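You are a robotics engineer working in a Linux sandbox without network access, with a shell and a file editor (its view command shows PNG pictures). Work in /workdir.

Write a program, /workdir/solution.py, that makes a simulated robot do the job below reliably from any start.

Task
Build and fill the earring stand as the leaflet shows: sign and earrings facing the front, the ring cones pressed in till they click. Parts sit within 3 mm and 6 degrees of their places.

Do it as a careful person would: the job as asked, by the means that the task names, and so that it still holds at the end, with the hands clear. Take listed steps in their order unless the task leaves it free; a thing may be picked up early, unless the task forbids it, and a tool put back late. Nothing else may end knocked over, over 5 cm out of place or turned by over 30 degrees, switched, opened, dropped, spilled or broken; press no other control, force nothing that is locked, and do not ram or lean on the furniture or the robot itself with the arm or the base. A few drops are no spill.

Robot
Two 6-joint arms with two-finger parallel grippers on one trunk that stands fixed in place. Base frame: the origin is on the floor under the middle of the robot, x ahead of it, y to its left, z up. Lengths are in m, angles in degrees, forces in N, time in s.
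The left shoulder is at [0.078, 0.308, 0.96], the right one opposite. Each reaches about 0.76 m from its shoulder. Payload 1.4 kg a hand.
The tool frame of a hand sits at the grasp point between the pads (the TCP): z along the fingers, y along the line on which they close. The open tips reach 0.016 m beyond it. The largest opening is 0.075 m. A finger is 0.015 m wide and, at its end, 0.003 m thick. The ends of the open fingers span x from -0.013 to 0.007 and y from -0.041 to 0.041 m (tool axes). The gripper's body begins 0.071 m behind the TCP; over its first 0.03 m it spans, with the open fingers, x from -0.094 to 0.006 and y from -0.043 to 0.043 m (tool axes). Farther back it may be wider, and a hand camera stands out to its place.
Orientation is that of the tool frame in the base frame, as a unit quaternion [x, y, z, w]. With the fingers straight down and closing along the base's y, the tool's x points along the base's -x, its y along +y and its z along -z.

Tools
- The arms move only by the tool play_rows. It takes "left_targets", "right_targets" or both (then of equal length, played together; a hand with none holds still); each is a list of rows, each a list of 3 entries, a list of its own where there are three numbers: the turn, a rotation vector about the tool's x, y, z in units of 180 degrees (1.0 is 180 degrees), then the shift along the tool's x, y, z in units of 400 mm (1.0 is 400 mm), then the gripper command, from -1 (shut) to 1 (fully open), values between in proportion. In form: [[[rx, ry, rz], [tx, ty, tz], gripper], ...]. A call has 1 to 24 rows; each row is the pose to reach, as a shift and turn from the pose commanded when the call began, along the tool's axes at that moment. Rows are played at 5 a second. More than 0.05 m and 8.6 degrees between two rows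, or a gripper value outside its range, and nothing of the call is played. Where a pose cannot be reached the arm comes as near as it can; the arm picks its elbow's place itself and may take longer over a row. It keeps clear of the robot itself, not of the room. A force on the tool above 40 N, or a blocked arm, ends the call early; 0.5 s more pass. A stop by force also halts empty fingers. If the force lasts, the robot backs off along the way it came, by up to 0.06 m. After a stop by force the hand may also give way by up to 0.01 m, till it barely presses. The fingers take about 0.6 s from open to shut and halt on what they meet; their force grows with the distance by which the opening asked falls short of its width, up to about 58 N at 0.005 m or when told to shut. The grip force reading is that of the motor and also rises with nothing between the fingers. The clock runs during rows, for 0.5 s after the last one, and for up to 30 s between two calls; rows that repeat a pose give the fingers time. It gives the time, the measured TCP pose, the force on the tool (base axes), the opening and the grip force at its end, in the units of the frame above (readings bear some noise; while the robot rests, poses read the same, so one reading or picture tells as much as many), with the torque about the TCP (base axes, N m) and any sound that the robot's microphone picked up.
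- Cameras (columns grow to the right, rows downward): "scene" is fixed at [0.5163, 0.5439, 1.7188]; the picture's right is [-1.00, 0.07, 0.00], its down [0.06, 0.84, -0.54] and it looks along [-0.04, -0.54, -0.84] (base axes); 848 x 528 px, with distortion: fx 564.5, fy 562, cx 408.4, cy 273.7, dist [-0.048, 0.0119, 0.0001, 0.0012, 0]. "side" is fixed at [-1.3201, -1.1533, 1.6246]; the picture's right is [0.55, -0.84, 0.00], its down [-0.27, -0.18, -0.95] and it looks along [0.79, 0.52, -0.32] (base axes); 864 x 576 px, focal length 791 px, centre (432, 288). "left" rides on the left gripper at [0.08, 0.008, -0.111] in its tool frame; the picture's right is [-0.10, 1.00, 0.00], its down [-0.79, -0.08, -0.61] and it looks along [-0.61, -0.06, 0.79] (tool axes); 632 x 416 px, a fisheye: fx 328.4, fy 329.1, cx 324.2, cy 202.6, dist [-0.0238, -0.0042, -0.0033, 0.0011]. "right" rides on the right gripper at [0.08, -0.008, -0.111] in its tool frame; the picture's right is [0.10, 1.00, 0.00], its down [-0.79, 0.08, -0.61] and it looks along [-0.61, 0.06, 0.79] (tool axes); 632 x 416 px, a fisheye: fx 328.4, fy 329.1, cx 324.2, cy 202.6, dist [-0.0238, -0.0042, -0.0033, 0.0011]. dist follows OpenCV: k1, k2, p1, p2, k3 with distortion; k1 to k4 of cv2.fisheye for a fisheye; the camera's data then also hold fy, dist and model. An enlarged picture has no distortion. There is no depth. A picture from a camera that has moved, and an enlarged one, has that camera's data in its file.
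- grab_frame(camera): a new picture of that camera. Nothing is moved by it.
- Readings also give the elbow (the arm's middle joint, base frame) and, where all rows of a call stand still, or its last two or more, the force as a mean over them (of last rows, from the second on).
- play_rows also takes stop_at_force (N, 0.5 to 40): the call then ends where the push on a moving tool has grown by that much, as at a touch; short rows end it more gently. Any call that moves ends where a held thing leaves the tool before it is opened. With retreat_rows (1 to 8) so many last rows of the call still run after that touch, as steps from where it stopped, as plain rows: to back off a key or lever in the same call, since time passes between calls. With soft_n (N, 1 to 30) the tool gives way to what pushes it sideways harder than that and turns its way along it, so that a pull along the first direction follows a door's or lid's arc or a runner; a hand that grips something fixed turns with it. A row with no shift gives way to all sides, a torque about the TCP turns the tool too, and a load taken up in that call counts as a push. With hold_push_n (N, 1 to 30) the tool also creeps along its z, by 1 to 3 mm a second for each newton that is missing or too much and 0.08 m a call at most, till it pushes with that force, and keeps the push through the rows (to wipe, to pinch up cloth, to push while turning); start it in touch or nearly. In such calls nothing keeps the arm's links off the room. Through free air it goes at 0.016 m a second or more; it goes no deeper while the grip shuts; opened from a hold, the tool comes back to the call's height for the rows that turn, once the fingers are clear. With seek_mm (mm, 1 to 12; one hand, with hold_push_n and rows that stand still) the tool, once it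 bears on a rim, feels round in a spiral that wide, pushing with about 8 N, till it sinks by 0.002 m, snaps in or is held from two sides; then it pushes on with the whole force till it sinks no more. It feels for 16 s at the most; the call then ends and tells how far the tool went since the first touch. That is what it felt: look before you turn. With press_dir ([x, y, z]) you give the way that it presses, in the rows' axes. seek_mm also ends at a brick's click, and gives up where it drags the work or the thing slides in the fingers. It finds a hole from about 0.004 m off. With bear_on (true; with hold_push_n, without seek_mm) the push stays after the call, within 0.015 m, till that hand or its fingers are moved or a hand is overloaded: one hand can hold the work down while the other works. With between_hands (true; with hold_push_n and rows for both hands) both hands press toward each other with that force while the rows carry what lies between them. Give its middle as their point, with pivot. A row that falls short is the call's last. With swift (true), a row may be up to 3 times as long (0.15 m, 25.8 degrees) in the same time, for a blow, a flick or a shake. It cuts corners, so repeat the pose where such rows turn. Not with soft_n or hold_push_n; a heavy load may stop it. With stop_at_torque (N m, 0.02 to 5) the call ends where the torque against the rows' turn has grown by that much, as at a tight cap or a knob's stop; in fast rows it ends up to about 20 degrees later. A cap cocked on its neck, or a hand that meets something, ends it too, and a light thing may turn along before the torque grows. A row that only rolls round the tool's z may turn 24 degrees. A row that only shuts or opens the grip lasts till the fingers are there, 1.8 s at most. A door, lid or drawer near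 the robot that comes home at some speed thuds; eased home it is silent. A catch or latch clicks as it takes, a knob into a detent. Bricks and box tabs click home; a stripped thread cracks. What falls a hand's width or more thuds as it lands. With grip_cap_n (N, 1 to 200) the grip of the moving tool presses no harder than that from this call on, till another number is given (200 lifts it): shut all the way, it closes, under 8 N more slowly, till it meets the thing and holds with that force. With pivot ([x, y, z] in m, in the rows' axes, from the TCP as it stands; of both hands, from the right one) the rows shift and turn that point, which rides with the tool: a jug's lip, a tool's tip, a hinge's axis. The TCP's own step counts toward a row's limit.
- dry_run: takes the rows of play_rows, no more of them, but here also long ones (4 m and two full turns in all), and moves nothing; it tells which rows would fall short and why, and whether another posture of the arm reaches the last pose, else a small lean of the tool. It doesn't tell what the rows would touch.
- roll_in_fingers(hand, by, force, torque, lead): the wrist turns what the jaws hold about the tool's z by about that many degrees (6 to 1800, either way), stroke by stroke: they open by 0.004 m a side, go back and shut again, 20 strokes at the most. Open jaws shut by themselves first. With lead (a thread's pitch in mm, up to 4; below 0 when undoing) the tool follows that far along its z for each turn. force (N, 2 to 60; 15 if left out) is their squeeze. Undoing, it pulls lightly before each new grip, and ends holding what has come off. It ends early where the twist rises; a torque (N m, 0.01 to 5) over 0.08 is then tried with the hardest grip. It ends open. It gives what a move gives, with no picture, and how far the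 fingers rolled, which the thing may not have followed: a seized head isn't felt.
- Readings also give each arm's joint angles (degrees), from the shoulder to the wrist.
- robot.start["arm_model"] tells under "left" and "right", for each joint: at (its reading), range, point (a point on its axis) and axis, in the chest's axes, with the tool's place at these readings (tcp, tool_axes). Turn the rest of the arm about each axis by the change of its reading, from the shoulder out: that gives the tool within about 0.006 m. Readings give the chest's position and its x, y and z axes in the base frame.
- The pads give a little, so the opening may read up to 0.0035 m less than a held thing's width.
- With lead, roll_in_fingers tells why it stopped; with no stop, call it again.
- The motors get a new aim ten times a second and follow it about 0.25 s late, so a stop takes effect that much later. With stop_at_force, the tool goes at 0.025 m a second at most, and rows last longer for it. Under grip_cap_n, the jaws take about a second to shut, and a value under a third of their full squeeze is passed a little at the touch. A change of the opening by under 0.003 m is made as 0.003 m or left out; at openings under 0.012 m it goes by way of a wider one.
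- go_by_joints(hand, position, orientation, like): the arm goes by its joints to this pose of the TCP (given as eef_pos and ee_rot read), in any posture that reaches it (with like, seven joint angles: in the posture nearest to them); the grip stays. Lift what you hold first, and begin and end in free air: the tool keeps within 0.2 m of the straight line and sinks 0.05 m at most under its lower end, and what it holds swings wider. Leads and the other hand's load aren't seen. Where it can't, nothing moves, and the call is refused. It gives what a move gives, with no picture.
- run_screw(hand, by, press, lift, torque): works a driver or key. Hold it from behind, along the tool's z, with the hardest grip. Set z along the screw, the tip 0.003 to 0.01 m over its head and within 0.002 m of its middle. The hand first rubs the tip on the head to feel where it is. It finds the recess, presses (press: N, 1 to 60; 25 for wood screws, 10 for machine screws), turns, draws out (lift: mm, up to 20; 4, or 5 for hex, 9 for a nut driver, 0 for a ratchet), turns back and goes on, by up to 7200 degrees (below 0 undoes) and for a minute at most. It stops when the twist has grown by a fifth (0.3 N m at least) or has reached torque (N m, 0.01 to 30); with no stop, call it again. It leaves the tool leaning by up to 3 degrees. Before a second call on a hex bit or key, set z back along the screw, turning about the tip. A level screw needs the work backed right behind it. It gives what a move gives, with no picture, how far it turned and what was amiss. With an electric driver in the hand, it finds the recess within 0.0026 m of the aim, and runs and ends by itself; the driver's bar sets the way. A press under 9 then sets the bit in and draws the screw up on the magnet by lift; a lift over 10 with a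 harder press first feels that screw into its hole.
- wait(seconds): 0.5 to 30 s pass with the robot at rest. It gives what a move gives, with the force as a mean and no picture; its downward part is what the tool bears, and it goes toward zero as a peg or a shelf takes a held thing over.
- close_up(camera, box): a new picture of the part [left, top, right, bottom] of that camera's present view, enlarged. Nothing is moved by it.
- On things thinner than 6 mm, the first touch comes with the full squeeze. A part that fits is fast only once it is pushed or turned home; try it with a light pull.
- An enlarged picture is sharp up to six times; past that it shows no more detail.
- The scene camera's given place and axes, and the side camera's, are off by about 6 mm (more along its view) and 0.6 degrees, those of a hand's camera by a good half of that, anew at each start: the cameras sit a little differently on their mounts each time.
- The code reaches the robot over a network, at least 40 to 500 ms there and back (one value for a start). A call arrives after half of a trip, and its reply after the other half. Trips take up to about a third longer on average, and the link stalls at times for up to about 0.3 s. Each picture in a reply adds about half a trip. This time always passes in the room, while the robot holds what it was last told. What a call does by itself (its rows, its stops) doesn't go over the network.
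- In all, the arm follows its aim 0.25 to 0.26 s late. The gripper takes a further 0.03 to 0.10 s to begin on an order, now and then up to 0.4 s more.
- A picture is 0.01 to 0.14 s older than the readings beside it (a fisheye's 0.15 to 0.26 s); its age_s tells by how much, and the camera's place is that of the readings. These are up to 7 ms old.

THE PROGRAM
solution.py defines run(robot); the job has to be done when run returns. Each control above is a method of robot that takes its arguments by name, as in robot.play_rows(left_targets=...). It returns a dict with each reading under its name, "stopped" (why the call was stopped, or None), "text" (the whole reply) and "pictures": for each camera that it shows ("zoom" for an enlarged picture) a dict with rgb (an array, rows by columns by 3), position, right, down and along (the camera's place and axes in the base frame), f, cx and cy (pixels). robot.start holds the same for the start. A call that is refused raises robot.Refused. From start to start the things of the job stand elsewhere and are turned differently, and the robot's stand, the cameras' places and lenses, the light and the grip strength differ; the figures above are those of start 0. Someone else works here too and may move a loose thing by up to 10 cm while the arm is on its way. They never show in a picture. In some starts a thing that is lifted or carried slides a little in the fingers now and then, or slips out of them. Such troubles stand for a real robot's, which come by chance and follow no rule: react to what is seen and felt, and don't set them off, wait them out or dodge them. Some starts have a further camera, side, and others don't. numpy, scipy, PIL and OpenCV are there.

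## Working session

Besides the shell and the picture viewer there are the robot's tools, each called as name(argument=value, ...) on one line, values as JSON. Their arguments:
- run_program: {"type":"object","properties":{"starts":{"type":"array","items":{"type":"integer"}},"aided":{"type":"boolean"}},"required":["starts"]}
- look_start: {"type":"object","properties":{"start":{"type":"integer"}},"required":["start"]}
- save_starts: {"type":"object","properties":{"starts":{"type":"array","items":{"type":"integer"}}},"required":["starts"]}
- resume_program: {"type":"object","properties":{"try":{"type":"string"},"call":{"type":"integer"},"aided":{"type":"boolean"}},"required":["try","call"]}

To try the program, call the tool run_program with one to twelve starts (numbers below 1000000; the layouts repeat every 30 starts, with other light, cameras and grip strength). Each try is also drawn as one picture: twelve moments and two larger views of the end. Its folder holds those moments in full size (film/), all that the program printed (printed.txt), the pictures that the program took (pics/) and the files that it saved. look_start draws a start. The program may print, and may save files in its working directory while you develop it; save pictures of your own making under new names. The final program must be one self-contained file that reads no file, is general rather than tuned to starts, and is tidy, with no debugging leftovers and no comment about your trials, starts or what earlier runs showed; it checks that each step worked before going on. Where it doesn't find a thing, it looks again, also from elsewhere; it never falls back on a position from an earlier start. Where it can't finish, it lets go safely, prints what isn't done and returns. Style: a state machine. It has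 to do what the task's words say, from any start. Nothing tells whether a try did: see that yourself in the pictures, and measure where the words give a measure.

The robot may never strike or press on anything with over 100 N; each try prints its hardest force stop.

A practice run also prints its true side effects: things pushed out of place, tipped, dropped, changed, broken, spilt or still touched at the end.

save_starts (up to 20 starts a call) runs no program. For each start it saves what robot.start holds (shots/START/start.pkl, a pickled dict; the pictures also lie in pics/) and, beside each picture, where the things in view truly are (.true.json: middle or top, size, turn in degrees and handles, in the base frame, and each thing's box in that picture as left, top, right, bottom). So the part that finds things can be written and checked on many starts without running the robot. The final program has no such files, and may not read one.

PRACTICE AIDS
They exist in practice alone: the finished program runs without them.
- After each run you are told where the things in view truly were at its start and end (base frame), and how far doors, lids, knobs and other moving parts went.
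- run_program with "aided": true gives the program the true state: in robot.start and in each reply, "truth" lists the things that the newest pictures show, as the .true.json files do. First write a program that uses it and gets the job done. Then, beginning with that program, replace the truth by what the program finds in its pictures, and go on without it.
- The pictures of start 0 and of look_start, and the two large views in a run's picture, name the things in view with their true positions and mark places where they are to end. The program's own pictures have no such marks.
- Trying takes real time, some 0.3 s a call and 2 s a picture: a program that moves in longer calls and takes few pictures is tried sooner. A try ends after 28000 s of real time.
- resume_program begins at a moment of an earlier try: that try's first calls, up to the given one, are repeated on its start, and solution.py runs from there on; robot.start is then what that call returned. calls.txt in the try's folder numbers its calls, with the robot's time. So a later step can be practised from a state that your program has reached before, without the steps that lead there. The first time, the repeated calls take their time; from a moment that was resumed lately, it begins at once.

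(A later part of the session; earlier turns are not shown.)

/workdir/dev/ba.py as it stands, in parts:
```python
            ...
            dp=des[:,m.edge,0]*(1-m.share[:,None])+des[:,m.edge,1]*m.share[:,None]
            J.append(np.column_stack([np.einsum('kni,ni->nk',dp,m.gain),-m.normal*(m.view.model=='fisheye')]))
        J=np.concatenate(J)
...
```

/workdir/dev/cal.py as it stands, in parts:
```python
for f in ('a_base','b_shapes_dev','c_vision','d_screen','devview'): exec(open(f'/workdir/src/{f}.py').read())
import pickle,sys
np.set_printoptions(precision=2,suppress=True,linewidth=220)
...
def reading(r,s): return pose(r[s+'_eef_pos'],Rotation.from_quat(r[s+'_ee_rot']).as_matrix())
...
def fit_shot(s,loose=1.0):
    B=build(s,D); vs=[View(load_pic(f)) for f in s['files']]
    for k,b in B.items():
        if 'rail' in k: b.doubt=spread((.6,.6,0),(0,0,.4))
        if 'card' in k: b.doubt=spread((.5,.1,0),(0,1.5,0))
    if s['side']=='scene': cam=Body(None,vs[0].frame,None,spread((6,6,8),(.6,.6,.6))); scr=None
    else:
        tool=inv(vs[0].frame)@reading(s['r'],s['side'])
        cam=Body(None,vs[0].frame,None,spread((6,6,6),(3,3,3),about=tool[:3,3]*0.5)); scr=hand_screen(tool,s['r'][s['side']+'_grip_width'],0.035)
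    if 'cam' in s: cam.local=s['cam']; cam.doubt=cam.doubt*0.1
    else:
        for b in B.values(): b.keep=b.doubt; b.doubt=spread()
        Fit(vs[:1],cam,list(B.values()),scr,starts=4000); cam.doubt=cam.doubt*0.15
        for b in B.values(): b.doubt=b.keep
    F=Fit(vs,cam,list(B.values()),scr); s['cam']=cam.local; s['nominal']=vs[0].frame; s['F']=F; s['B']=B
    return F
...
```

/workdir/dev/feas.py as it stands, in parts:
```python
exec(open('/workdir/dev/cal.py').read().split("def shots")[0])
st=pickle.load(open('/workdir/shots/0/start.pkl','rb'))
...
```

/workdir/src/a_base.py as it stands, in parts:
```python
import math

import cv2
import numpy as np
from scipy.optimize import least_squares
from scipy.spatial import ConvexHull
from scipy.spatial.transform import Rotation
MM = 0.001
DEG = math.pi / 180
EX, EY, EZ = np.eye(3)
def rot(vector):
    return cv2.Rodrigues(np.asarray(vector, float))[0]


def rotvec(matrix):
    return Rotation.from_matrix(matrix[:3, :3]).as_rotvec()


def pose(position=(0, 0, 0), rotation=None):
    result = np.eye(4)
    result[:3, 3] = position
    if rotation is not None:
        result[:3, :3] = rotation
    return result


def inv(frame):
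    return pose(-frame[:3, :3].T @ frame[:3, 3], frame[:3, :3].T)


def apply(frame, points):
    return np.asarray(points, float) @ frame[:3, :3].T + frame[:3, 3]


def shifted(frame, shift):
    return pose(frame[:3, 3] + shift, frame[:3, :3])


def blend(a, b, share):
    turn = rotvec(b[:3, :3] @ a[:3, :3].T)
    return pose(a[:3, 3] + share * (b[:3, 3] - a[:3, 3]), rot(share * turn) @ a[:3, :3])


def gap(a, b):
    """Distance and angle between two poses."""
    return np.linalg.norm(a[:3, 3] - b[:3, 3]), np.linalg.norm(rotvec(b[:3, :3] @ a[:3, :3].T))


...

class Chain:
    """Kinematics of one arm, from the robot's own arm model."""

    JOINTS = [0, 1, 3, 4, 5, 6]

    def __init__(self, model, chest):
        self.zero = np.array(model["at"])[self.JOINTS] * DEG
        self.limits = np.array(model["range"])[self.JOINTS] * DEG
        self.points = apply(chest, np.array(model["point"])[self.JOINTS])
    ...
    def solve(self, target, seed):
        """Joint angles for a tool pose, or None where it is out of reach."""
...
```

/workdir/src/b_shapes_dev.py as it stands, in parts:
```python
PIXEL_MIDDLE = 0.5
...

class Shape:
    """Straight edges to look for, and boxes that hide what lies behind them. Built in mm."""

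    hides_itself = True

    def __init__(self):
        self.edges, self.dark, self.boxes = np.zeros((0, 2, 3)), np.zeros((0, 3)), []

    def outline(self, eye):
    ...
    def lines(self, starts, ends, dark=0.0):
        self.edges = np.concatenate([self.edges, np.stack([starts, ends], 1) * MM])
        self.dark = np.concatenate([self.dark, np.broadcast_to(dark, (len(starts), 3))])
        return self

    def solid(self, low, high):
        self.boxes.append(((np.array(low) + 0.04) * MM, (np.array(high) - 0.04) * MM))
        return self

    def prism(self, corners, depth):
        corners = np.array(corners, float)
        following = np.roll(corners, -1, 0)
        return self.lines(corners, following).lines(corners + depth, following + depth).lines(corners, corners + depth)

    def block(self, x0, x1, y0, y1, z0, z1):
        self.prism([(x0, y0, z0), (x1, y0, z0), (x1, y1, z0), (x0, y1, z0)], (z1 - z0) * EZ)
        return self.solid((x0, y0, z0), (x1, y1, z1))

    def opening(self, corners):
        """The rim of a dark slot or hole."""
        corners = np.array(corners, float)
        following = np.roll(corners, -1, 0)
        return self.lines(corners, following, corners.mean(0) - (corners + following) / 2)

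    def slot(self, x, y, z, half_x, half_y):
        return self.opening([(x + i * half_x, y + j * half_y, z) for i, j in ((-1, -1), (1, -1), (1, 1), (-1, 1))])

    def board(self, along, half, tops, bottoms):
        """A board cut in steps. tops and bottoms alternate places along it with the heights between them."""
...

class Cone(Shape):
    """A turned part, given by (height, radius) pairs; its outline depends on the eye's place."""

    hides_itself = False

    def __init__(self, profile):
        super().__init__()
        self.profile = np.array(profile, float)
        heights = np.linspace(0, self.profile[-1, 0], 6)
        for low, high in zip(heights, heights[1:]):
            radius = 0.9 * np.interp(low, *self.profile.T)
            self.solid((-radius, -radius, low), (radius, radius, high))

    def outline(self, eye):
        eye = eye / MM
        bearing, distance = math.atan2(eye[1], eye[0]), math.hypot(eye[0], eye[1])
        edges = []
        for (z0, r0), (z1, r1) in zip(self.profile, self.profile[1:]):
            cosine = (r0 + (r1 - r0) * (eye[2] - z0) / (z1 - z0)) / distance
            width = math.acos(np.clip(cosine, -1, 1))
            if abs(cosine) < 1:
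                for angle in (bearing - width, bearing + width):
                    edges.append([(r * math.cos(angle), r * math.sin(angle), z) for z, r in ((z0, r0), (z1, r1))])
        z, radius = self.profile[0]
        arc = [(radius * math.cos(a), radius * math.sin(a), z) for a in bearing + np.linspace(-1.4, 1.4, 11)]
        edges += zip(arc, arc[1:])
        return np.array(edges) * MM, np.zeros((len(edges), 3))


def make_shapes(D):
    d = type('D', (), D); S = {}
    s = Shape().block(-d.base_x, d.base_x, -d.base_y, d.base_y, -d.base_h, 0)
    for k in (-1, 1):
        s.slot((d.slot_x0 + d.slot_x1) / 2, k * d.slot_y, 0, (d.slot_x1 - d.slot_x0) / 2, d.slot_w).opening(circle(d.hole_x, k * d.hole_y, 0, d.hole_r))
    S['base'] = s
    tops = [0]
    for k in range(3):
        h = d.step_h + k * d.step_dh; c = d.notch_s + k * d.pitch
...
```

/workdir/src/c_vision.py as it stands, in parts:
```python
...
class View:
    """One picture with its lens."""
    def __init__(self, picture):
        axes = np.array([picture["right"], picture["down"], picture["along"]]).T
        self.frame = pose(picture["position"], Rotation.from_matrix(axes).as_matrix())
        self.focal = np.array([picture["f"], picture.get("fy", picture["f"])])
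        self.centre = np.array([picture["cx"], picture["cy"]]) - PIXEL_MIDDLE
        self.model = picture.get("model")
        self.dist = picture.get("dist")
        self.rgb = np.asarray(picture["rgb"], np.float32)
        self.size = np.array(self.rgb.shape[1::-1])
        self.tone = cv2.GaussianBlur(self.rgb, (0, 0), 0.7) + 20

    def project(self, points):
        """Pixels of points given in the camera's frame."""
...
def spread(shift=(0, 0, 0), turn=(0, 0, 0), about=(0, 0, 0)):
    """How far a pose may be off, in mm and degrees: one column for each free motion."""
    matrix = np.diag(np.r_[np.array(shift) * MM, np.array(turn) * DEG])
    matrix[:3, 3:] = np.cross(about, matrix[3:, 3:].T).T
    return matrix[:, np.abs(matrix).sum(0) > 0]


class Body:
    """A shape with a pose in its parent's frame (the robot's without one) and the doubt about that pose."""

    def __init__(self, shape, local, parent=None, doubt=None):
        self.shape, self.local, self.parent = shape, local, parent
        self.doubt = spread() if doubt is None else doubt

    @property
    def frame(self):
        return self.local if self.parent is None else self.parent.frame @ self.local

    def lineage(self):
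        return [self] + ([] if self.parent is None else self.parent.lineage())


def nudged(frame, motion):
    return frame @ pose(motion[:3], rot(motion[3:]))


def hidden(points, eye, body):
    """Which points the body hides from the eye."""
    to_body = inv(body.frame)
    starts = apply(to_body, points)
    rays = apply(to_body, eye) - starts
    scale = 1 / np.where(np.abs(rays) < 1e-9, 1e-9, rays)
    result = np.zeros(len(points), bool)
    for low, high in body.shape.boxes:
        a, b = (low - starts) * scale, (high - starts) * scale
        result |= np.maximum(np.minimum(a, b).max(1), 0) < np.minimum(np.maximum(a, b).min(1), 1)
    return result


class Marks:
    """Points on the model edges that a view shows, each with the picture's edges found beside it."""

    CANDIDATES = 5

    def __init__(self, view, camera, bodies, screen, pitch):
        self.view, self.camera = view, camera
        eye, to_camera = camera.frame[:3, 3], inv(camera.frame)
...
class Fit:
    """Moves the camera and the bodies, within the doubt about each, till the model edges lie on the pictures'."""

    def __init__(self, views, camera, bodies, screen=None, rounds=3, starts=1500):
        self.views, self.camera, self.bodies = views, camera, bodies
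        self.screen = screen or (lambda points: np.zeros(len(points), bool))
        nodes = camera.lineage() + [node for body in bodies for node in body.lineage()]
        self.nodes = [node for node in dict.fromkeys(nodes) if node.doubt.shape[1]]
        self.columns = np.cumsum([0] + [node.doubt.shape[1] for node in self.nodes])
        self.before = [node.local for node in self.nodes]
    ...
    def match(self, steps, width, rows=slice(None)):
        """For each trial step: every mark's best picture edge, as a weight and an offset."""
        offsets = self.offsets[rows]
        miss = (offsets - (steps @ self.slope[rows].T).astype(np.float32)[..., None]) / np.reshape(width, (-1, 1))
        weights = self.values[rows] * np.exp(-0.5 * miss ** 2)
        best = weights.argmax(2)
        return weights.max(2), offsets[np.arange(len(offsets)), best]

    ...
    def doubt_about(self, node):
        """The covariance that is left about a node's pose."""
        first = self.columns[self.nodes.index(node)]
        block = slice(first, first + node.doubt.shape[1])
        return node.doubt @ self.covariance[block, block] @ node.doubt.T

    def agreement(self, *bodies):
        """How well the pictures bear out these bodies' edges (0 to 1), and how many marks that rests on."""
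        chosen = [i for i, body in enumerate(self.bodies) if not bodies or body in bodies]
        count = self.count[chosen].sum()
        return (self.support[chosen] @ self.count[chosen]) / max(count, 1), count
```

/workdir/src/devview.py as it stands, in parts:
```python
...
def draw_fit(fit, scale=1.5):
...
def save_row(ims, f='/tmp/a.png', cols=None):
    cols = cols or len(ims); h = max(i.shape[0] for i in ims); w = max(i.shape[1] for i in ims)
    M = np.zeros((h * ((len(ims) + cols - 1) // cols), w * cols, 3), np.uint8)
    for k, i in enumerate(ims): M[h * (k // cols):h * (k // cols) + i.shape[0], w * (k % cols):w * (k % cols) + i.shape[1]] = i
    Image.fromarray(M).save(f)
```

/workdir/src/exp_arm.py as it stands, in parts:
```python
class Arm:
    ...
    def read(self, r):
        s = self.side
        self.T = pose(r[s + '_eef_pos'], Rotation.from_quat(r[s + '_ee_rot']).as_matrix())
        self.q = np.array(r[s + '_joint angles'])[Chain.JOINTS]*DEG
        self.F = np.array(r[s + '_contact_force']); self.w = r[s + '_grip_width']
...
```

View /tmp/a.png

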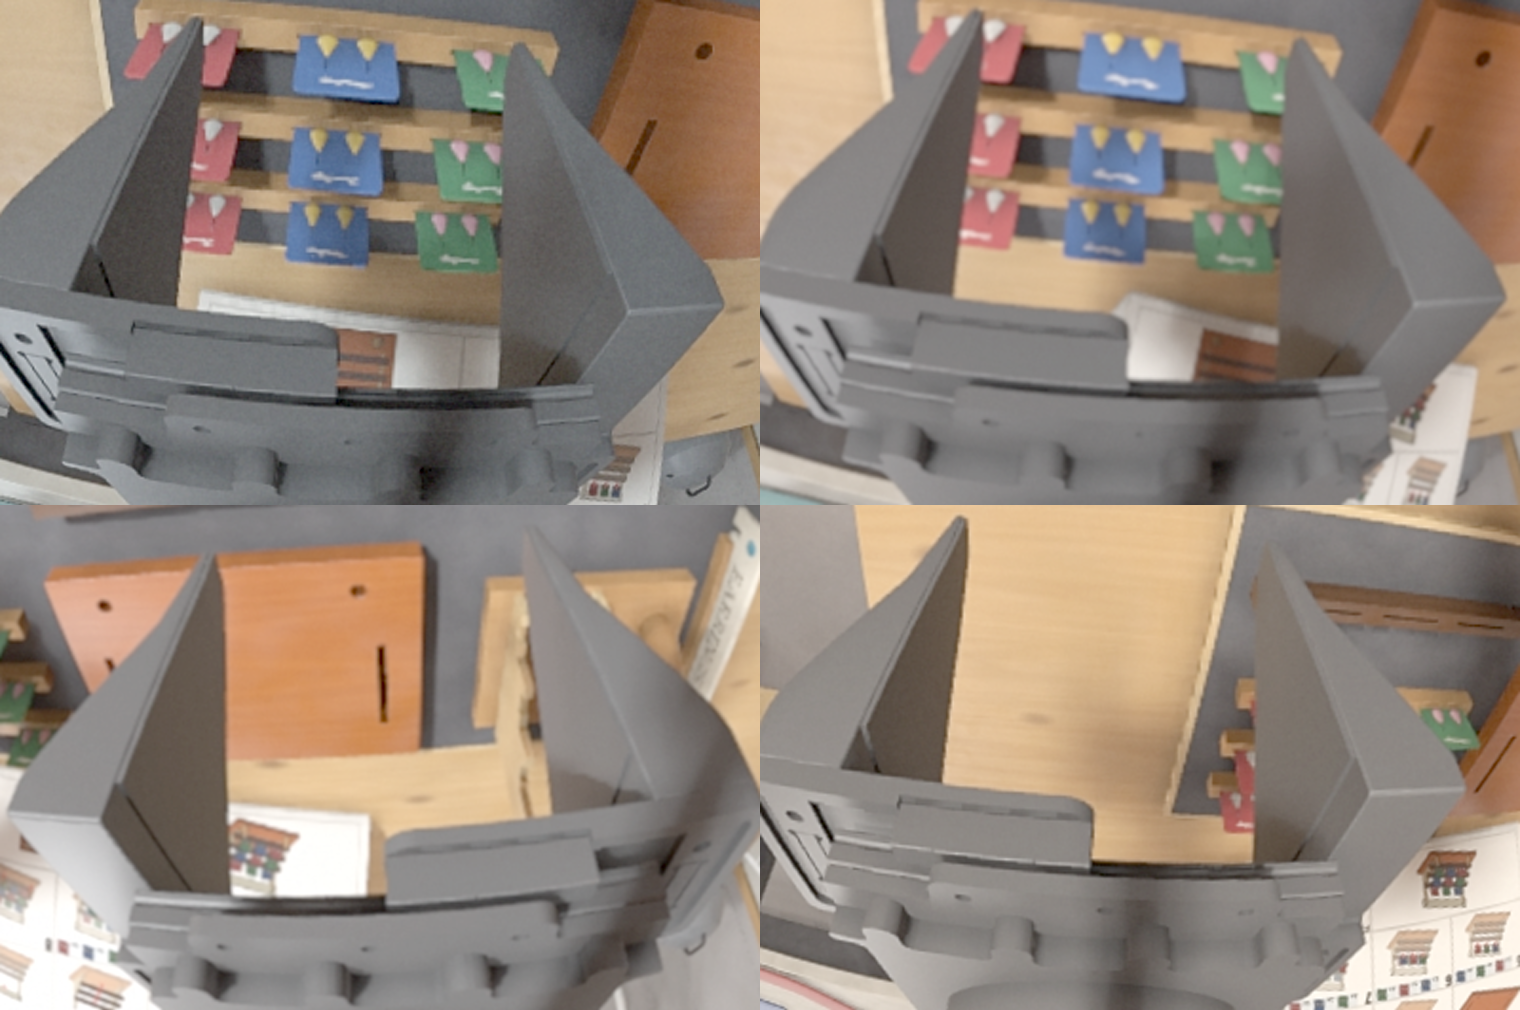

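```bash
cd /workdir; cat > dev/fing.py <<'EOF'
exec(open('/workdir/dev/cal.py').read().split("ALL=[]")[0])
ZO=np.array([15,10,3,-5,-13,-21,-29,-37,-45.]); ZB=np.array([15,10,3,-6,-17,-28,-36.])
p=np.r_[np.interp(-ZO,[-16,11,50],[2,6,24]),np.interp(-ZB,[-16,17,39],[-4.5,-34,-61]),16.]
def shape(p,w):
    s=Shape()
    for g in (1,-1):
        o=np.column_stack([np.full(len(ZO),6.5),g*(w/2+p[:len(ZO)]),ZO]); b=np.column_stack([p[len(ZO):-1],np.full(len(ZB),g*w/2),ZB])
        s.lines(o[:-1],o[1:]).lines(b[:-1],b[1:])
    return s
data=[]
for n in range(30):
    st=pickle.load(open(f'/workdir/shots/{n}/start.pkl','rb'))
    for side in ('left','right'):
        v=View(st['pictures'][side]); data.append(dict(v=v,M=inv(reading(st,side))@v.frame,w=st[side+'_grip_width']/MM,side=side))
for it in range(8):
    H=np.eye(len(p))*.5; g=np.zeros(len(p)); E=[]; ag=[]
    for d in data:
        cam=Body(None,d['M'].copy(),None,spread((3.5,3.5,4.5),(.35,.35,.35))); b=Body(shape(p,d['w']),np.eye(4))
        F=Fit([d['v']],cam,[b],starts=600); d['F']=F; ag.append(F.agreement()[0]); m=F.marks[0]
        E.append(np.r_[apply(d['M']@inv(cam.local),np.zeros(3))/MM,rotvec(inv(d['M'])@cam.local)/DEG,np.sqrt(np.diag(F.doubt_about(cam)))[:3]/MM])
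        e0=b.shape.edges; des=np.array([(shape(p+0.01*u,d['w']).edges-e0)/0.01 for u in np.eye(len(p))])
        dp=des[:,m.edge,0]*(1-m.share[:,None])+des[:,m.edge,1]*m.share[:,None]; J=np.einsum('kni,ni->nk',dp,m.gain)
        step=np.linalg.lstsq(F.slope,F.target[0]-F.miss,rcond=None)[0]
        wt,tg=F.match(step[None],3.0 if it<4 else 1.5); w=wt[0]/F.noise**2; r=tg[0]-F.slope@step
        A=F.slope; Haa=A.T@(A*w[:,None])+np.eye(6); Hab=A.T@(J*w[:,None])
        H+=J.T@(J*w[:,None])-Hab.T@np.linalg.solve(Haa,Hab); g+=J.T@(w*r)-Hab.T@np.linalg.solve(Haa,A.T@(w*r)-F.state)
    p=p+np.linalg.solve(H,g); E=np.array(E)
    print(it,'%.2f %.2f'%(np.mean(ag),np.min(ag)),E[::2].mean(0),E[1::2,:6].mean(0),E.std(0)[:6])
print(repr(p))
save_row([draw_fit(d['F'],1.5)[0][220:,170:800] for d in data[:4]],cols=2)
EOF
python3 dev/fing.py
```

```text
0 0.56 0.35 [ 0.36  0.62 -2.82 -0.4   0.    0.09  0.8   0.42  0.29] [ 0.78 -0.96 -1.55 -0.42  0.07 -0.02] [2.55 2.2  3.24 0.19 0.14 0.23]
1 0.67 0.38 [ 1.24  0.64 -3.53  0.19  0.04  0.1   0.77  0.4   0.26] [ 1.68 -0.98 -2.21  0.18  0.1  -0.02] [2.52 2.21 3.21 0.19 0.13 0.2 ]
2 0.69 0.37 [ 1.46  0.64 -5.85  0.1   0.03  0.13  0.75  0.38  0.25] [ 1.93 -0.99 -4.52  0.09  0.09 -0.03] [2.51 2.2  3.25 0.2  0.14 0.19]
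3 0.69 0.35 [ 1.49  0.65 -7.26  0.12  0.02  0.11  0.74  0.37  0.26] [ 1.91 -1.01 -6.    0.13  0.1  -0.02] [2.53 2.21 3.2  0.2  0.14 0.19]
4 0.70 0.36 [ 1.59  0.67 -8.66  0.14  0.02  0.1   0.72  0.37  0.26] [ 1.92 -1.04 -7.2   0.15  0.12  0.  ] [2.61 2.23 3.29 0.2  0.16 0.18]
5 0.69 0.39 [ 1.4   0.75 -8.87  0.15 -0.01  0.09  0.73  0.37  0.26] [ 1.95 -1.06 -7.7   0.14  0.12  0.01] [2.56 2.3  3.22 0.21 0.16 0.19]
6 0.69 0.50 [ 1.34  0.76 -9.45  0.16  0.01  0.08  0.73  0.37  0.26] [ 2.22 -1.03 -8.16  0.15  0.12  0.03] [2.51 2.28 3.38 0.22 0.16 0.18]
7 0.68 0.47 [ 1.02  0.87 -9.6   0.16  0.    0.06  0.73  0.38  0.27] [ 2.13 -1.01 -8.68  0.15  0.15  0.02] [2.52 2.34 3.29 0.21 0.17 0.18]
array([  2.52,   3.42,   4.61,   5.95,   9.21,  12.6 ,  15.91,  19.3 ,  22.06, -15.47, -19.64, -24.22, -29.72, -36.79, -43.68, -71.79,  16.  ])
```

View /tmp/a.png

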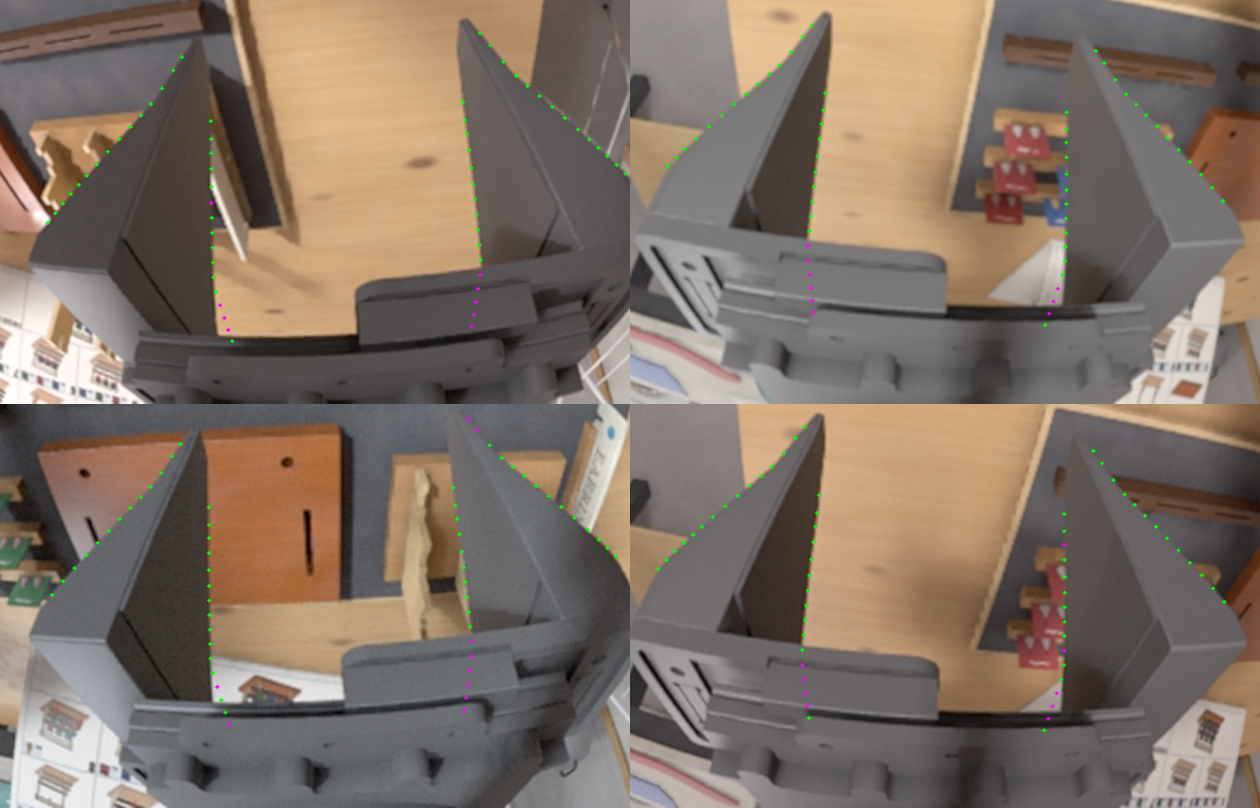

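```bash
cd /workdir; python3 - <<'EOF'
s=open('dev/fing.py').read()
s=s.replace("ZB=np.array([15,10,3,-6,-17,-28,-36.])","ZB=np.array([15,10,3,-6,-17,-26.]); XB=np.interp(-ZB,[-16,17,39],[-4.5,-34,-61])")
s=s.replace("np.interp(-ZB,[-16,17,39],[-4.5,-34,-61]),16.]","np.zeros(len(ZB)),16.]").replace("b=np.column_stack([p[len(ZO):-1],np.full(len(ZB),g*w/2),ZB])","b=np.column_stack([XB,g*(w/2+p[len(ZO):-1]),ZB])")
s=s.replace("H+=J.T@(J*w[:,None])-Hab.T@np.linalg.solve(Haa,Hab); g+=J.T@(w*r)-Hab.T@np.linalg.solve(Haa,A.T@(w*r)-F.state)","d['lin']=(J,w,r,A,F.state)")
s=s.replace("    p=p+np.linalg.solve(H,g)","""    mean=np.mean([d['lin'][4] for d in data],0)*[0,1,1,1,0,0]
    for d in data:
        J,w,r,A,_=d['lin']; H+=J.T@(J*w[:,None]); g+=J.T@(w*(r+A@mean))
    p=p+np.linalg.solve(H,g)""")
open('dev/fing.py','w').write(s)
EOF
python3 dev/fing.py
```

```text
0 0.63 0.34 [ 0.36  0.61 -2.82 -0.4   0.01  0.1   0.82  0.42  0.3 ] [ 0.68 -1.   -1.32 -0.44  0.07 -0.01] [2.63 2.22 3.37 0.18 0.12 0.21]
1 0.78 0.46 [-0.19  0.57 -1.07  0.13  0.08  0.01  0.77  0.41  0.27] [ 0.47 -0.84 -0.04  0.12  0.05  0.05] [2.59 2.19 3.39 0.19 0.13 0.17]
2 0.79 0.48 [-0.4   0.57 -0.59  0.01  0.12 -0.01  0.76  0.42  0.27] [ 0.29 -0.85  0.44  0.   -0.    0.09] [2.61 2.2  3.4  0.18 0.15 0.17]
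3 0.79 0.48 [-0.39  0.57 -0.62 -0.    0.11 -0.01  0.76  0.42  0.27] [ 0.31 -0.86  0.4  -0.01 -0.    0.09] [2.61 2.2  3.4  0.18 0.15 0.17]
4 0.79 0.48 [-0.39  0.56 -0.62  0.    0.11 -0.01  0.76  0.42  0.27] [ 0.31 -0.86  0.41 -0.01 -0.    0.09] [2.61 2.2  3.4  0.18 0.15 0.17]
5 0.79 0.48 [-0.4   0.56 -0.55  0.01  0.11 -0.01  0.76  0.42  0.28] [ 0.29 -0.85  0.47 -0.   -0.    0.09] [2.61 2.2  3.4  0.18 0.15 0.17]
6 0.79 0.48 [-0.41  0.56 -0.55  0.01  0.11 -0.01  0.76  0.42  0.28] [ 0.29 -0.85  0.47 -0.   -0.    0.09] [2.61 2.2  3.4  0.18 0.15 0.17]
7 0.79 0.47 [-0.4   0.56 -0.55  0.01  0.11 -0.01  0.76  0.42  0.28] [ 0.29 -0.85  0.47 -0.   -0.    0.09] [2.61 2.2  3.4  0.18 0.15 0.17]
array([ 1.78,  3.08,  4.34,  5.68,  7.14, 10.47, 13.9 , 17.24, 20.6 ,  0.17,  0.24,  0.15,  0.58,  1.28,  2.48, 16.  ])
```

```bash
cd /workdir; python3 - <<'EOF'
old=open('src/b_shapes_dev.py').read()
cls=old[old.index('class Shape:'):old.index('def make_shapes')]
cls=cls.replace('''class Cone(Shape):''','''class Turned(Shape):''')
cls=cls.replace('''    def prism(self, corners, depth):''','''    def chain(self, corners):
        corners = np.array(corners, float)
        return self.lines(corners[:-1], corners[1:])

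    def prism(self, corners, depth):''')
cls=cls.replace('''        return self


def circle''','''        return self

    @cached_property
    def bounds(self):
        boxes = np.array(self.boxes)
        return boxes[:, 0].min(0), boxes[:, 1].max(0)

    @cached_property
    def points(self):
        return np.concatenate([box_points(low, high, 7 * MM) for low, high in self.boxes])

    def distance(self, points, limit):
        """How near the points come to the shape, up to a limit; below zero inside it."""
        low, high = self.bounds
        points = points[((points > low - limit) & (points < high + limit)).all(1)]
        if not len(points):
            return limit
        boxes = np.array(self.boxes)
        outside = np.maximum(boxes[:, 0] - points[:, None], points[:, None] - boxes[:, 1])
        return min(limit, (np.linalg.norm(np.maximum(outside, 0), axis=2) + np.minimum(outside.max(2), 0)).min())


def box_points(low, high, pitch):
    """Points all over a box's surface."""
    axes = [np.linspace(a, b, max(2, math.ceil((b - a) / pitch) + 1)) for a, b in zip(low, high)]
    grid = np.stack(np.meshgrid(*axes), -1).reshape(-1, 3)
    return grid[(np.isclose(grid, low) | np.isclose(grid, high)).any(1)]


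def circle''')
new='''

# ---------------------------------------------------------------- the kit's shapes (mm)


'''+cls+'''CHEEK_X, CHEEK_Y, TAB_DEPTH = -50, 98, 14
STEPS = [(17, 22), (55, 50), (93, 78)]
STEP_NOTCH, RAIL_NOTCH, RAIL_HEIGHT, RAIL_HALF = 6, 5, 22, 112.8
FORK, FORK_DEPTH, SIGN_NOTCH = (126, 165), 18, 12
CARD_PITCH, CARD_DEPTH = 62, 12
HOLE_X, HOLE_Y, PEG = -72, 85, 11
BASE_HEIGHT, HOLDER_HEIGHT, TRAY_HEIGHT = 19, 15, 12
STRIPS_X, STRIPS_Y = (-52.2, 2.8, 57.8), (-339, -267, -195)


def notched(half, width, depth):
    """The lower side of a board that is notched where it crosses the two cheeks."""
    return [-half, 0, -CHEEK_Y - width, depth, -CHEEK_Y + width, 0, CHEEK_Y - width, depth, CHEEK_Y + width, 0, half]


def base_shape():
    shape = Shape().block(-95, 95, -125, 125, -BASE_HEIGHT, 0)
    for side in (-1, 1):
        shape.slot(15, side * CHEEK_Y, 0, 40.3, 3.3).opening(circle(HOLE_X, side * HOLE_Y, 0, 5.4))
    return shape


def cheek_shape():
    tops = [0]
    for (middle, height), end in zip(STEPS, (36, 74, 108)):
        tops += [height, middle - 8.5, height - STEP_NOTCH, middle + 8.5, height, end]
    tops += [FORK[1], FORK[0] - 3, FORK[1] - FORK_DEPTH, FORK[0] + 3, FORK[1], 140]
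    return Shape().board(EX, 2.9, tops, [0, 0, 25, -TAB_DEPTH, 105, 0, 140])


def rail_shape():
    shape = Shape().board(EY, 7.95, [-RAIL_HALF, RAIL_HEIGHT, RAIL_HALF], notched(RAIL_HALF, 3.7, RAIL_NOTCH))
    for place in (-1, 0, 1):
        shape.slot(0, place * CARD_PITCH, RAIL_HEIGHT, 1.3, 22.6)
    return shape


def card_shape():
    shape = Shape().solid((-1, -22, 0), (1, 22, 56)).chain([(-1, -19, 56), (-1, 19, 56)])
    return shape.chain([(-1, y, z) for y, z in ((-22, 53), (-22, 2.5), (-19.5, 0), (19.5, 0), (22, 2.5), (22, 53))])


def tray_shape():
    """The tray with what is fixed to it: strips for the cards and the sign, a holder for cheeks and cones."""
    shape = Shape().solid((-207, -400, -TRAY_HEIGHT), (122, 400, -2))
    for inset in (0, 5):
        x0, x1, y = -207 + inset, 122 - inset, 400 - inset
        shape.chain([(x0, -y, -1.7), (x1, -y, -1.7), (x1, y, -1.7), (x0, y, -1.7), (x0, -y, -1.7)])
    for x in STRIPS_X:
        shape.block(x - 8.1, x + 8.1, -369, -165, 0, HOLDER_HEIGHT)
        for y in STRIPS_Y:
            shape.slot(x, y, HOLDER_HEIGHT, 1.4, 23.1)
    return shape.block(-62.2, 73, 170, 325, 0, HOLDER_HEIGHT).block(-92, 88, 345, 365.3, 0, 13)


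BASE, CHEEK, RAIL, CARD, TRAY = base_shape(), cheek_shape(), rail_shape(), card_shape(), tray_shape()
SIGN = Shape().board(EY, 2.4, [-115, 41.8, 115], notched(115, 3.5, SIGN_NOTCH))
CONE = Turned([(0, 13), (14.4, 13), (50, 3.1)])
TABLE = Shape().solid((-235, -900, -200), (600, 900, -TRAY_HEIGHT)).solid((170, -400, 0), (400, 400, 250))


# ---------------------------------------------------------------- the hand's shape (mm, tool axes)

FINGER_BACK = np.array([(16, -4.5), (-17, -34), (-39, -61), (-47, -95), (-60, -96)])
FINGER_THICKNESS = np.array([(16, 1.6), (10, 3.1), (-13, 7.1), (-50, 23), (-60, 24)])
FINGER_FRONT = 6.5
PALM = [((-97, -44, -86), (7, 44, -58)), ((-74, -29, -185), (-16, 29, -86)), ((66, -24, -134), (98, 24, -102)),
        ((-16, -14, -150), (80, 14, -120))]
PALM_POINTS = np.concatenate([box_points(low, high, 11) for low, high in PALM]) * MM


@lru_cache(maxsize=None)
def finger_points(opening):
    points = []
    for z in np.r_[np.linspace(16, -16, 9), np.linspace(-23, -58, 6)]:
        back, thickness = (np.interp(-z, -table[:, 0], table[:, 1]) for table in (FINGER_BACK, FINGER_THICKNESS))
        for x in np.linspace(FINGER_FRONT, back, min(10, 2 + int((FINGER_FRONT - back) / 5))):
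            points += [(x, opening / 2, z), (x, opening / 2 + thickness, z)]
    return np.concatenate([points, np.array(points) * [1, -1, 1]]) * MM


def finger_outlines(opening):
    """The edges of the fingers that the hand's own camera sees against the background."""
    shape = Shape()
    for side in (1, -1):
        for edge in ([(6.5, 1.8, 15), (6.5, 3.1, 10), (6.5, 7.1, -13), (6.5, 20.6, -45)],
                     [(-5.4, 0.2, 15), (-16.1, 0.15, 3), (-34, 1.3, -17), (-45, 2.5, -26)]):
            shape.chain((np.array(edge) + EY * opening / 2) * [1, side, 1])
    return shape


def hand_screen(tool_in_camera, opening):
    """A test for points (in the camera's frame) that lie behind the camera's own gripper."""
    fingers = finger_points(round(opening))
    rack = box_points((-97, -50, -86), (8, 50, -56), 200) * MM
    outlines = []
    for side in (1, -1):
        finger = fingers[side * fingers[:, 1] >= 0]
        outlines += [finger[finger[:, 2] > -17 * MM], finger[finger[:, 2] < -11 * MM]]
    outlines = [apply(tool_in_camera, points) for points in outlines + [rack]]
    outlines = [ConvexHull(seen[:, :2] / np.maximum(seen[:, 2:], 0.01)).equations for seen in outlines]

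    def screen(points):
        flat = points[:, :2] / np.maximum(points[:, 2:], 1e-3)
        return np.any([(flat @ sides[:, :2].T + sides[:, 2]).max(1) < 0.012 for sides in outlines], 0)

    return screen
'''
open('src/b_shapes.py','w').write(new)
a=open('src/a_base.py').read()
a=a.replace("import math\n","import math\nfrom functools import cached_property, lru_cache\n",1).replace("from scipy.optimize import least_squares\n","")
open('src/a_base.py','w').write(a)
c=open('src/c_vision.py').read()
c=c.replace('''np.array([picture["cx"], picture["cy"]]) - PIXEL_MIDDLE''','''np.array([picture["cx"], picture["cy"]]) - 0.5''')
open('src/c_vision.py','w').write(c)
EOF
sed -i 's/^import pickle,sys/import pickle,sys\nfrom scipy.optimize import least_squares/' dev/cal.py
python3 - <<'EOF'
import pickle
log=pickle.load(open('/workdir/runs/009_start4/log.pkl','rb'))
for n,kw,r in log[1:]:
    if n=='play_rows' and 'grip_cap_n' in kw: print({k:v for k,v in kw.items() if 'targets' not in k}, r['text'][:700]); break
print([k for k in log[0][2]]); print(log[0][2]['chest axes'])
print(set(r.get('stopped') for n,kw,r in log[1:]))
EOF
cat /workdir/runs/009_start4/printed.txt | head -30
```

```text
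['stopped', 'text', 't', 'left_eef_pos', 'left_ee_rot', 'left_contact_force', 'left_wrist_torque', 'left_grip_width', 'left_gripper_force', 'left_joint angles', 'left_elbow', 'right_eef_pos', 'right_ee_rot', 'right_contact_force', 'right_wrist_torque', 'right_grip_width', 'right_gripper_force', 'right_joint angles', 'right_elbow', 'chest position', 'chest axes', 'truth', 'arm_model', 'pictures']
[[1.0, 0.0, 0.0], [0.0, 1.0, 0.0], [0.0, 0.0, 1.0]]
{None}
[ 0.5341 -0.0597  0.7713] [1.6 0.4 5.2]
[ 0.5266 -0.0584  0.7723] [ 0.7 -0.9  1.1]
[ 0.5183 -0.0588  0.7735] [7.  0.7 0.5]
[ 0.4981 -0.0588  0.7759] [6.2 0.4 0.7]
[ 0.4785 -0.0575  0.7778] [6.4 0.1 2.7]
```

```bash
cd /workdir; python3 - <<'EOF'
a=open('src/a_base.py').read()
a=a[:a.index('class Chain:')]+'''def raised(frame, height):
    return shifted(frame, height * MM * EZ)


def at(x=0.0, y=0.0, z=0.0, rotation=None):
    """A pose from millimetres."""
    return pose(np.array([x, y, z]) * MM, rotation)


def turned(degrees, axis=EZ):
    return rot(axis * degrees * DEG)


class Trouble(Exception):
    """A step did not work out."""


class Chain:
    """Kinematics of one arm, from the robot's own arm model."""

    JOINTS = [0, 1, 3, 4, 5, 6]

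    def __init__(self, model, chest):
        self.zero = np.array(model["at"])[self.JOINTS] * DEG
        self.limits = np.array(model["range"])[self.JOINTS].T * DEG
        self.points = apply(chest, np.array(model["point"])[self.JOINTS])
        axes = np.array(model["axis"])[self.JOINTS] @ chest[:3, :3].T
        self.axes = axes / np.linalg.norm(axes, axis=1, keepdims=True)
        tool = Rotation.from_matrix(np.array(model["tool_axes"]).T).as_matrix()
        self.tool = chest @ pose(model["tcp"], tool)

    def jacobian(self, angles):
        """The tool's pose, and how each joint shifts and turns it."""
        rotation, origin = np.eye(3), np.zeros(3)
        points, axes = np.empty((6, 3)), np.empty((6, 3))
        for i in range(6):
            points[i], axes[i] = rotation @ self.points[i] + origin, rotation @ self.axes[i]
            rotation = rotation @ rot(self.axes[i] * (angles[i] - self.zero[i]))
            origin = points[i] - rotation @ self.points[i]
        tool = pose(origin, rotation) @ self.tool
        return tool, np.vstack([np.cross(axes, tool[:3, 3] - points).T, axes.T])

    def forward(self, angles):
        return self.jacobian(angles)[0]

    def solve(self, target, seed):
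        """Joint angles that bring the tool to a pose or near it, whatever the joints' ranges."""
        angles = np.array(seed, float)
        for _ in range(25):
            tool, jacobian = self.jacobian(angles)
            error = difference(target, tool)
            if np.abs(error).max() < 1e-5:
                break
            step = np.linalg.solve(jacobian.T @ jacobian + 2e-5 * np.eye(6), jacobian.T @ error)
            angles += step * min(1.0, 0.4 / np.abs(step).max())
        return (angles + math.pi) % (2 * math.pi) - math.pi

    def posture(self, target):
        """The joint angles for a pose, with the elbow up."""
        bearing = math.atan2(*(target[:3, 3] - self.points[0])[1::-1])
        seed = np.array([bearing, 15 * DEG, 110 * DEG, 35 * DEG, 90 * DEG, 0])
        seed[5] = rotvec(inv(self.forward(seed)) @ target)[2]
        return self.solve(target, seed)

    def margin(self, angles):
        """How far the nearest joint is from its end."""
        return np.minimum(angles - self.limits[0], self.limits[1] - angles).min()
'''
a=a.replace('''def gap(a, b):
    """Distance and angle between two poses."""
    return np.linalg.norm(a[:3, 3] - b[:3, 3]), np.linalg.norm(rotvec(b[:3, :3] @ a[:3, :3].T))
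''','''def difference(a, b):
    """The shift and the turn that take pose b to pose a."""
    return np.r_[a[:3, 3] - b[:3, 3], rotvec(a[:3, :3] @ b[:3, :3].T)]


def gap(a, b):
    """Distance and angle between two poses."""
    return np.linalg.norm(difference(a, b).reshape(2, 3), axis=1)
''')
a=a.replace('''    return Rotation.from_matrix(matrix[:3, :3]).as_rotvec()''','''    sine = np.array([matrix[2, 1] - matrix[1, 2], matrix[0, 2] - matrix[2, 0], matrix[1, 0] - matrix[0, 1]]) / 2
    angle = math.atan2(np.linalg.norm(sine), (np.trace(matrix[:3, :3]) - 1) / 2)
    return sine / np.sinc(angle / math.pi) if angle < 3 else Rotation.from_matrix(matrix[:3, :3]).as_rotvec()''')
open('src/a_base.py','w').write(a)
EOF
cat > src/d_arm.py <<'EOF'


# ---------------------------------------------------------------- arms


class Arm:
    """Moves one hand to true poses, and learns from its camera how far the joints' readings are off."""

    SWING = np.array([1.6, 0, 0, 0, 1.6, 1.6]) * DEG
    BACKLASH = np.array([0.25, 0.08, 0.08, 0.1, 0.15, 0.15]) * DEG

    def __init__(self, robot, side):
        start = robot.start
        self.robot, self.side = robot, side
        self.chain = Chain(start["arm_model"][side], pose(start["chest position"], np.array(start["chest axes"]).T))
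        self.camera = Body(None, np.eye(4))
        self.sights = np.zeros((0, 12))
        self.kernel_inverse = np.zeros((0, 0))
        self.mount = self.built_mount = inv(self.reading_in(start)) @ View(start["pictures"][side]).frame
        self.read(start)
        self.command, self.slack = self.angles, np.zeros(6)
        self.opening = 75.0
        self.load = None

    @property
    def tool(self):
        return self.camera.local @ inv(self.mount)

    def reading_in(self, reply):
        return pose(reply[self.side + "_eef_pos"], Rotation.from_quat(reply[self.side + "_ee_rot"]).as_matrix())

    def read(self, reply):
        seed = np.array(reply[self.side + "_joint angles"])[Chain.JOINTS] * DEG
        self.width = reply[self.side + "_grip_width"] / MM
        self.take_reading(self.reading_in(reply), seed)

    def take_reading(self, reading, seed):
        self.angles = self.chain.solve(reading, seed)
        self.camera.local = self.chain.forward(self.angles + self.offset(self.angles)) @ self.mount

    @staticmethod
    def kernel(a, b):
        """How alike the joints' errors are in two postures."""
        squares = (((a[:, None] - b) / DEG * [1, 1, 0.7, 0.6, 0.6, 0.3]) ** 2).sum(2)
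        return (1.8 ** 2 + 0.6 ** 2 * np.exp(-squares / (2 * 25 ** 2)) + 0.15 ** 2 * np.exp(-squares / 32)) * DEG ** 2

    def offset(self, angles):
        return (self.kernel(angles[None], self.sights[:, :6]) @ self.kernel_inverse @ self.sights[:, 6:])[0]

    def camera_doubt(self):
        here, likeness = self.angles[None], self.kernel(self.angles[None], self.sights[:, :6])
        variance = (self.kernel(here, here) - likeness @ self.kernel_inverse @ likeness.T)[0, 0]
        tool, jacobian = self.chain.jacobian(self.angles)
        motions = carried(np.kron(np.eye(2), tool[:3, :3].T) @ jacobian, self.mount)
        return motions * np.sqrt(variance + self.BACKLASH ** 2)

    def learn(self):
        """Takes the camera's fitted place as a measure of the joints' errors in this posture."""
        sight = np.r_[self.angles, self.chain.solve(self.tool, self.angles) - self.angles]
        distinct = np.abs(self.sights[:, :6] - self.angles).max(1) > 1.5 * DEG
        self.sights = np.vstack([self.sights[distinct][-80:], sight])
        postures = self.sights[:, :6]
        self.kernel_inverse = np.linalg.inv(self.kernel(postures, postures) + (0.1 * DEG) ** 2 * np.eye(len(postures)))

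    def pictures(self, focus=None, size=240):
        """The hand camera's picture, and an enlarged part of it around a point."""
        wide = View(self.robot.grab_frame(camera=self.side)["pictures"][self.side])
        self.take_reading(wide.frame @ inv(self.built_mount), self.angles)
        if focus is None:
            return [wide]
        corner = np.clip(wide.project(apply(inv(self.camera.frame), focus)) - size / 2, 0, wide.size - 1 - size)
        box = [int(value) for value in np.r_[corner, corner + size]]
        return [wide, View(self.robot.close_up(camera=self.side, box=box)["pictures"]["zoom"])]

    def find_mount(self, views):
        """Finds where the camera truly sits, from the open fingers in its pictures."""
        camera = Body(None, self.built_mount, doubt=spread((3, 3, 3.5), (0.3, 0.3, 0.3)))
        fit = Fit(views, camera, [Body(finger_outlines(self.width), np.eye(4))], starts=800)
        if fit.agreement()[0] > 0.4:
            self.camera.local = self.tool @ camera.local
            self.mount = camera.local

    def posture(self, tool):
        """The joint readings at which the tool would truly be at this pose, and their margin in degrees."""
        angles = self.chain.posture(tool)
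        if gap(self.chain.forward(angles), tool)[0] > MM:
            return angles, -90.0
        angles = angles - self.offset(angles)
        return angles, self.chain.margin(angles) / DEG

    def drive(self, tool):
        """The joint command for a true pose near the present one."""
        angles = self.chain.solve(tool, self.angles)
        return angles - self.offset(angles) + self.slack

    def play(self, commands, opening=None, **options):
        """Plays joint commands, one to a row."""
        self.opening = self.opening if opening is None else float(np.clip(opening, 0, 75))
        low, high = self.chain.limits + np.array([[1.0], [-1.0]]) * DEG
        path = [self.command]
        for command in np.clip(commands, low, high):
            steps = gap(self.chain.forward(path[-1]), self.chain.forward(command)) / (45 * MM, 7.5 * DEG)
            path += list(np.linspace(path[-1], command, int(steps.max()) + 2)[1:])
        for first in range(1, len(path), 24):
            from_start = inv(self.chain.forward(self.command))
            moves = [from_start @ self.chain.forward(command) for command in path[first:first + 24]]
            rows = [[(rotvec(m) / math.pi).tolist(), (m[:3, 3] / 0.4).tolist(), self.opening / 37.5 - 1] for m in moves]
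            reply = self.robot.play_rows(**{self.side + "_targets": rows}, **options)
            self.read(reply)
            self.command = path[first + len(rows) - 1]
            if reply["stopped"]:
                self.command = self.angles
                raise Trouble(f"the {self.side} arm was stopped: {reply['stopped']}")

    def set_grip(self, opening, force=200):
        self.play([self.command] * 4, opening, grip_cap_n=force)

    def slide(self, tool, step=4.0):
        """A straight move, in steps of so many millimetres."""
        start = self.tool
        distance, angle = gap(start, tool)
        count = int(max(distance / MM, 2 * angle / DEG) / step) + 2
        self.play([self.drive(blend(start, tool, share)) for share in np.linspace(0, 1, count)[1:]])

    def land(self, tool, height=12.0, beyond=0.0):
        """Comes down onto a pose; each joint arrives from the same side every time, so that it repeats well."""
        above = self.drive(raised(tool, height))
        swing = [above + share * self.SWING for share in (0, 0, 0.6, 1, 1, 1, 0.8, 0.65, 0.5, 0.35, 0.2, 0.1, 0)]
        self.play(swing + [self.drive(raised(tool, z)) for z in np.linspace(height, -beyond, 12)[1:]])

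    def correct(self, aimed, gain=1.0, touching=None):
        """Allows for how far the tool has ended from the aimed pose; only for the level part of it at a touch."""
        error = difference(self.tool, aimed)
        if touching is not None:
            lever = touching - self.tool[:3, 3]
            turn = error[3:] * EZ
            error = np.r_[(error[:3] + np.cross(error[3:], lever)) * [1, 1, 0] - np.cross(turn, lever), turn]
        self.slack = self.slack - gain * np.linalg.solve(self.chain.jacobian(self.angles)[1], error)

    def relax(self):
        """Stops pressing on whatever the hand or its load touches."""
        self.play([self.angles + self.slack] * 2)

    def hold(self, part, grip):
        self.load = part
        part.parent, part.local = self.camera, inv(grip @ self.mount)

    def grip_pose(self):
        """The tool's pose in the frame of the part that it holds."""
        return inv(self.mount @ self.load.local)
EOF
python3 - <<'EOF'
c=open('/workdir/src/c_vision.py').read()
c=c.replace('''class Body:''','''def carried(motions, frame):
    """The same motions, given in the axes of a frame that rides along."""
    shifts = motions[:3] + np.cross(motions[3:].T, frame[:3, 3]).T
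    return np.vstack([frame[:3, :3].T @ shifts, frame[:3, :3].T @ motions[3:]])


class Body:''')
open('/workdir/src/c_vision.py','w').write(c)
EOF
```

```text
(no output)
```

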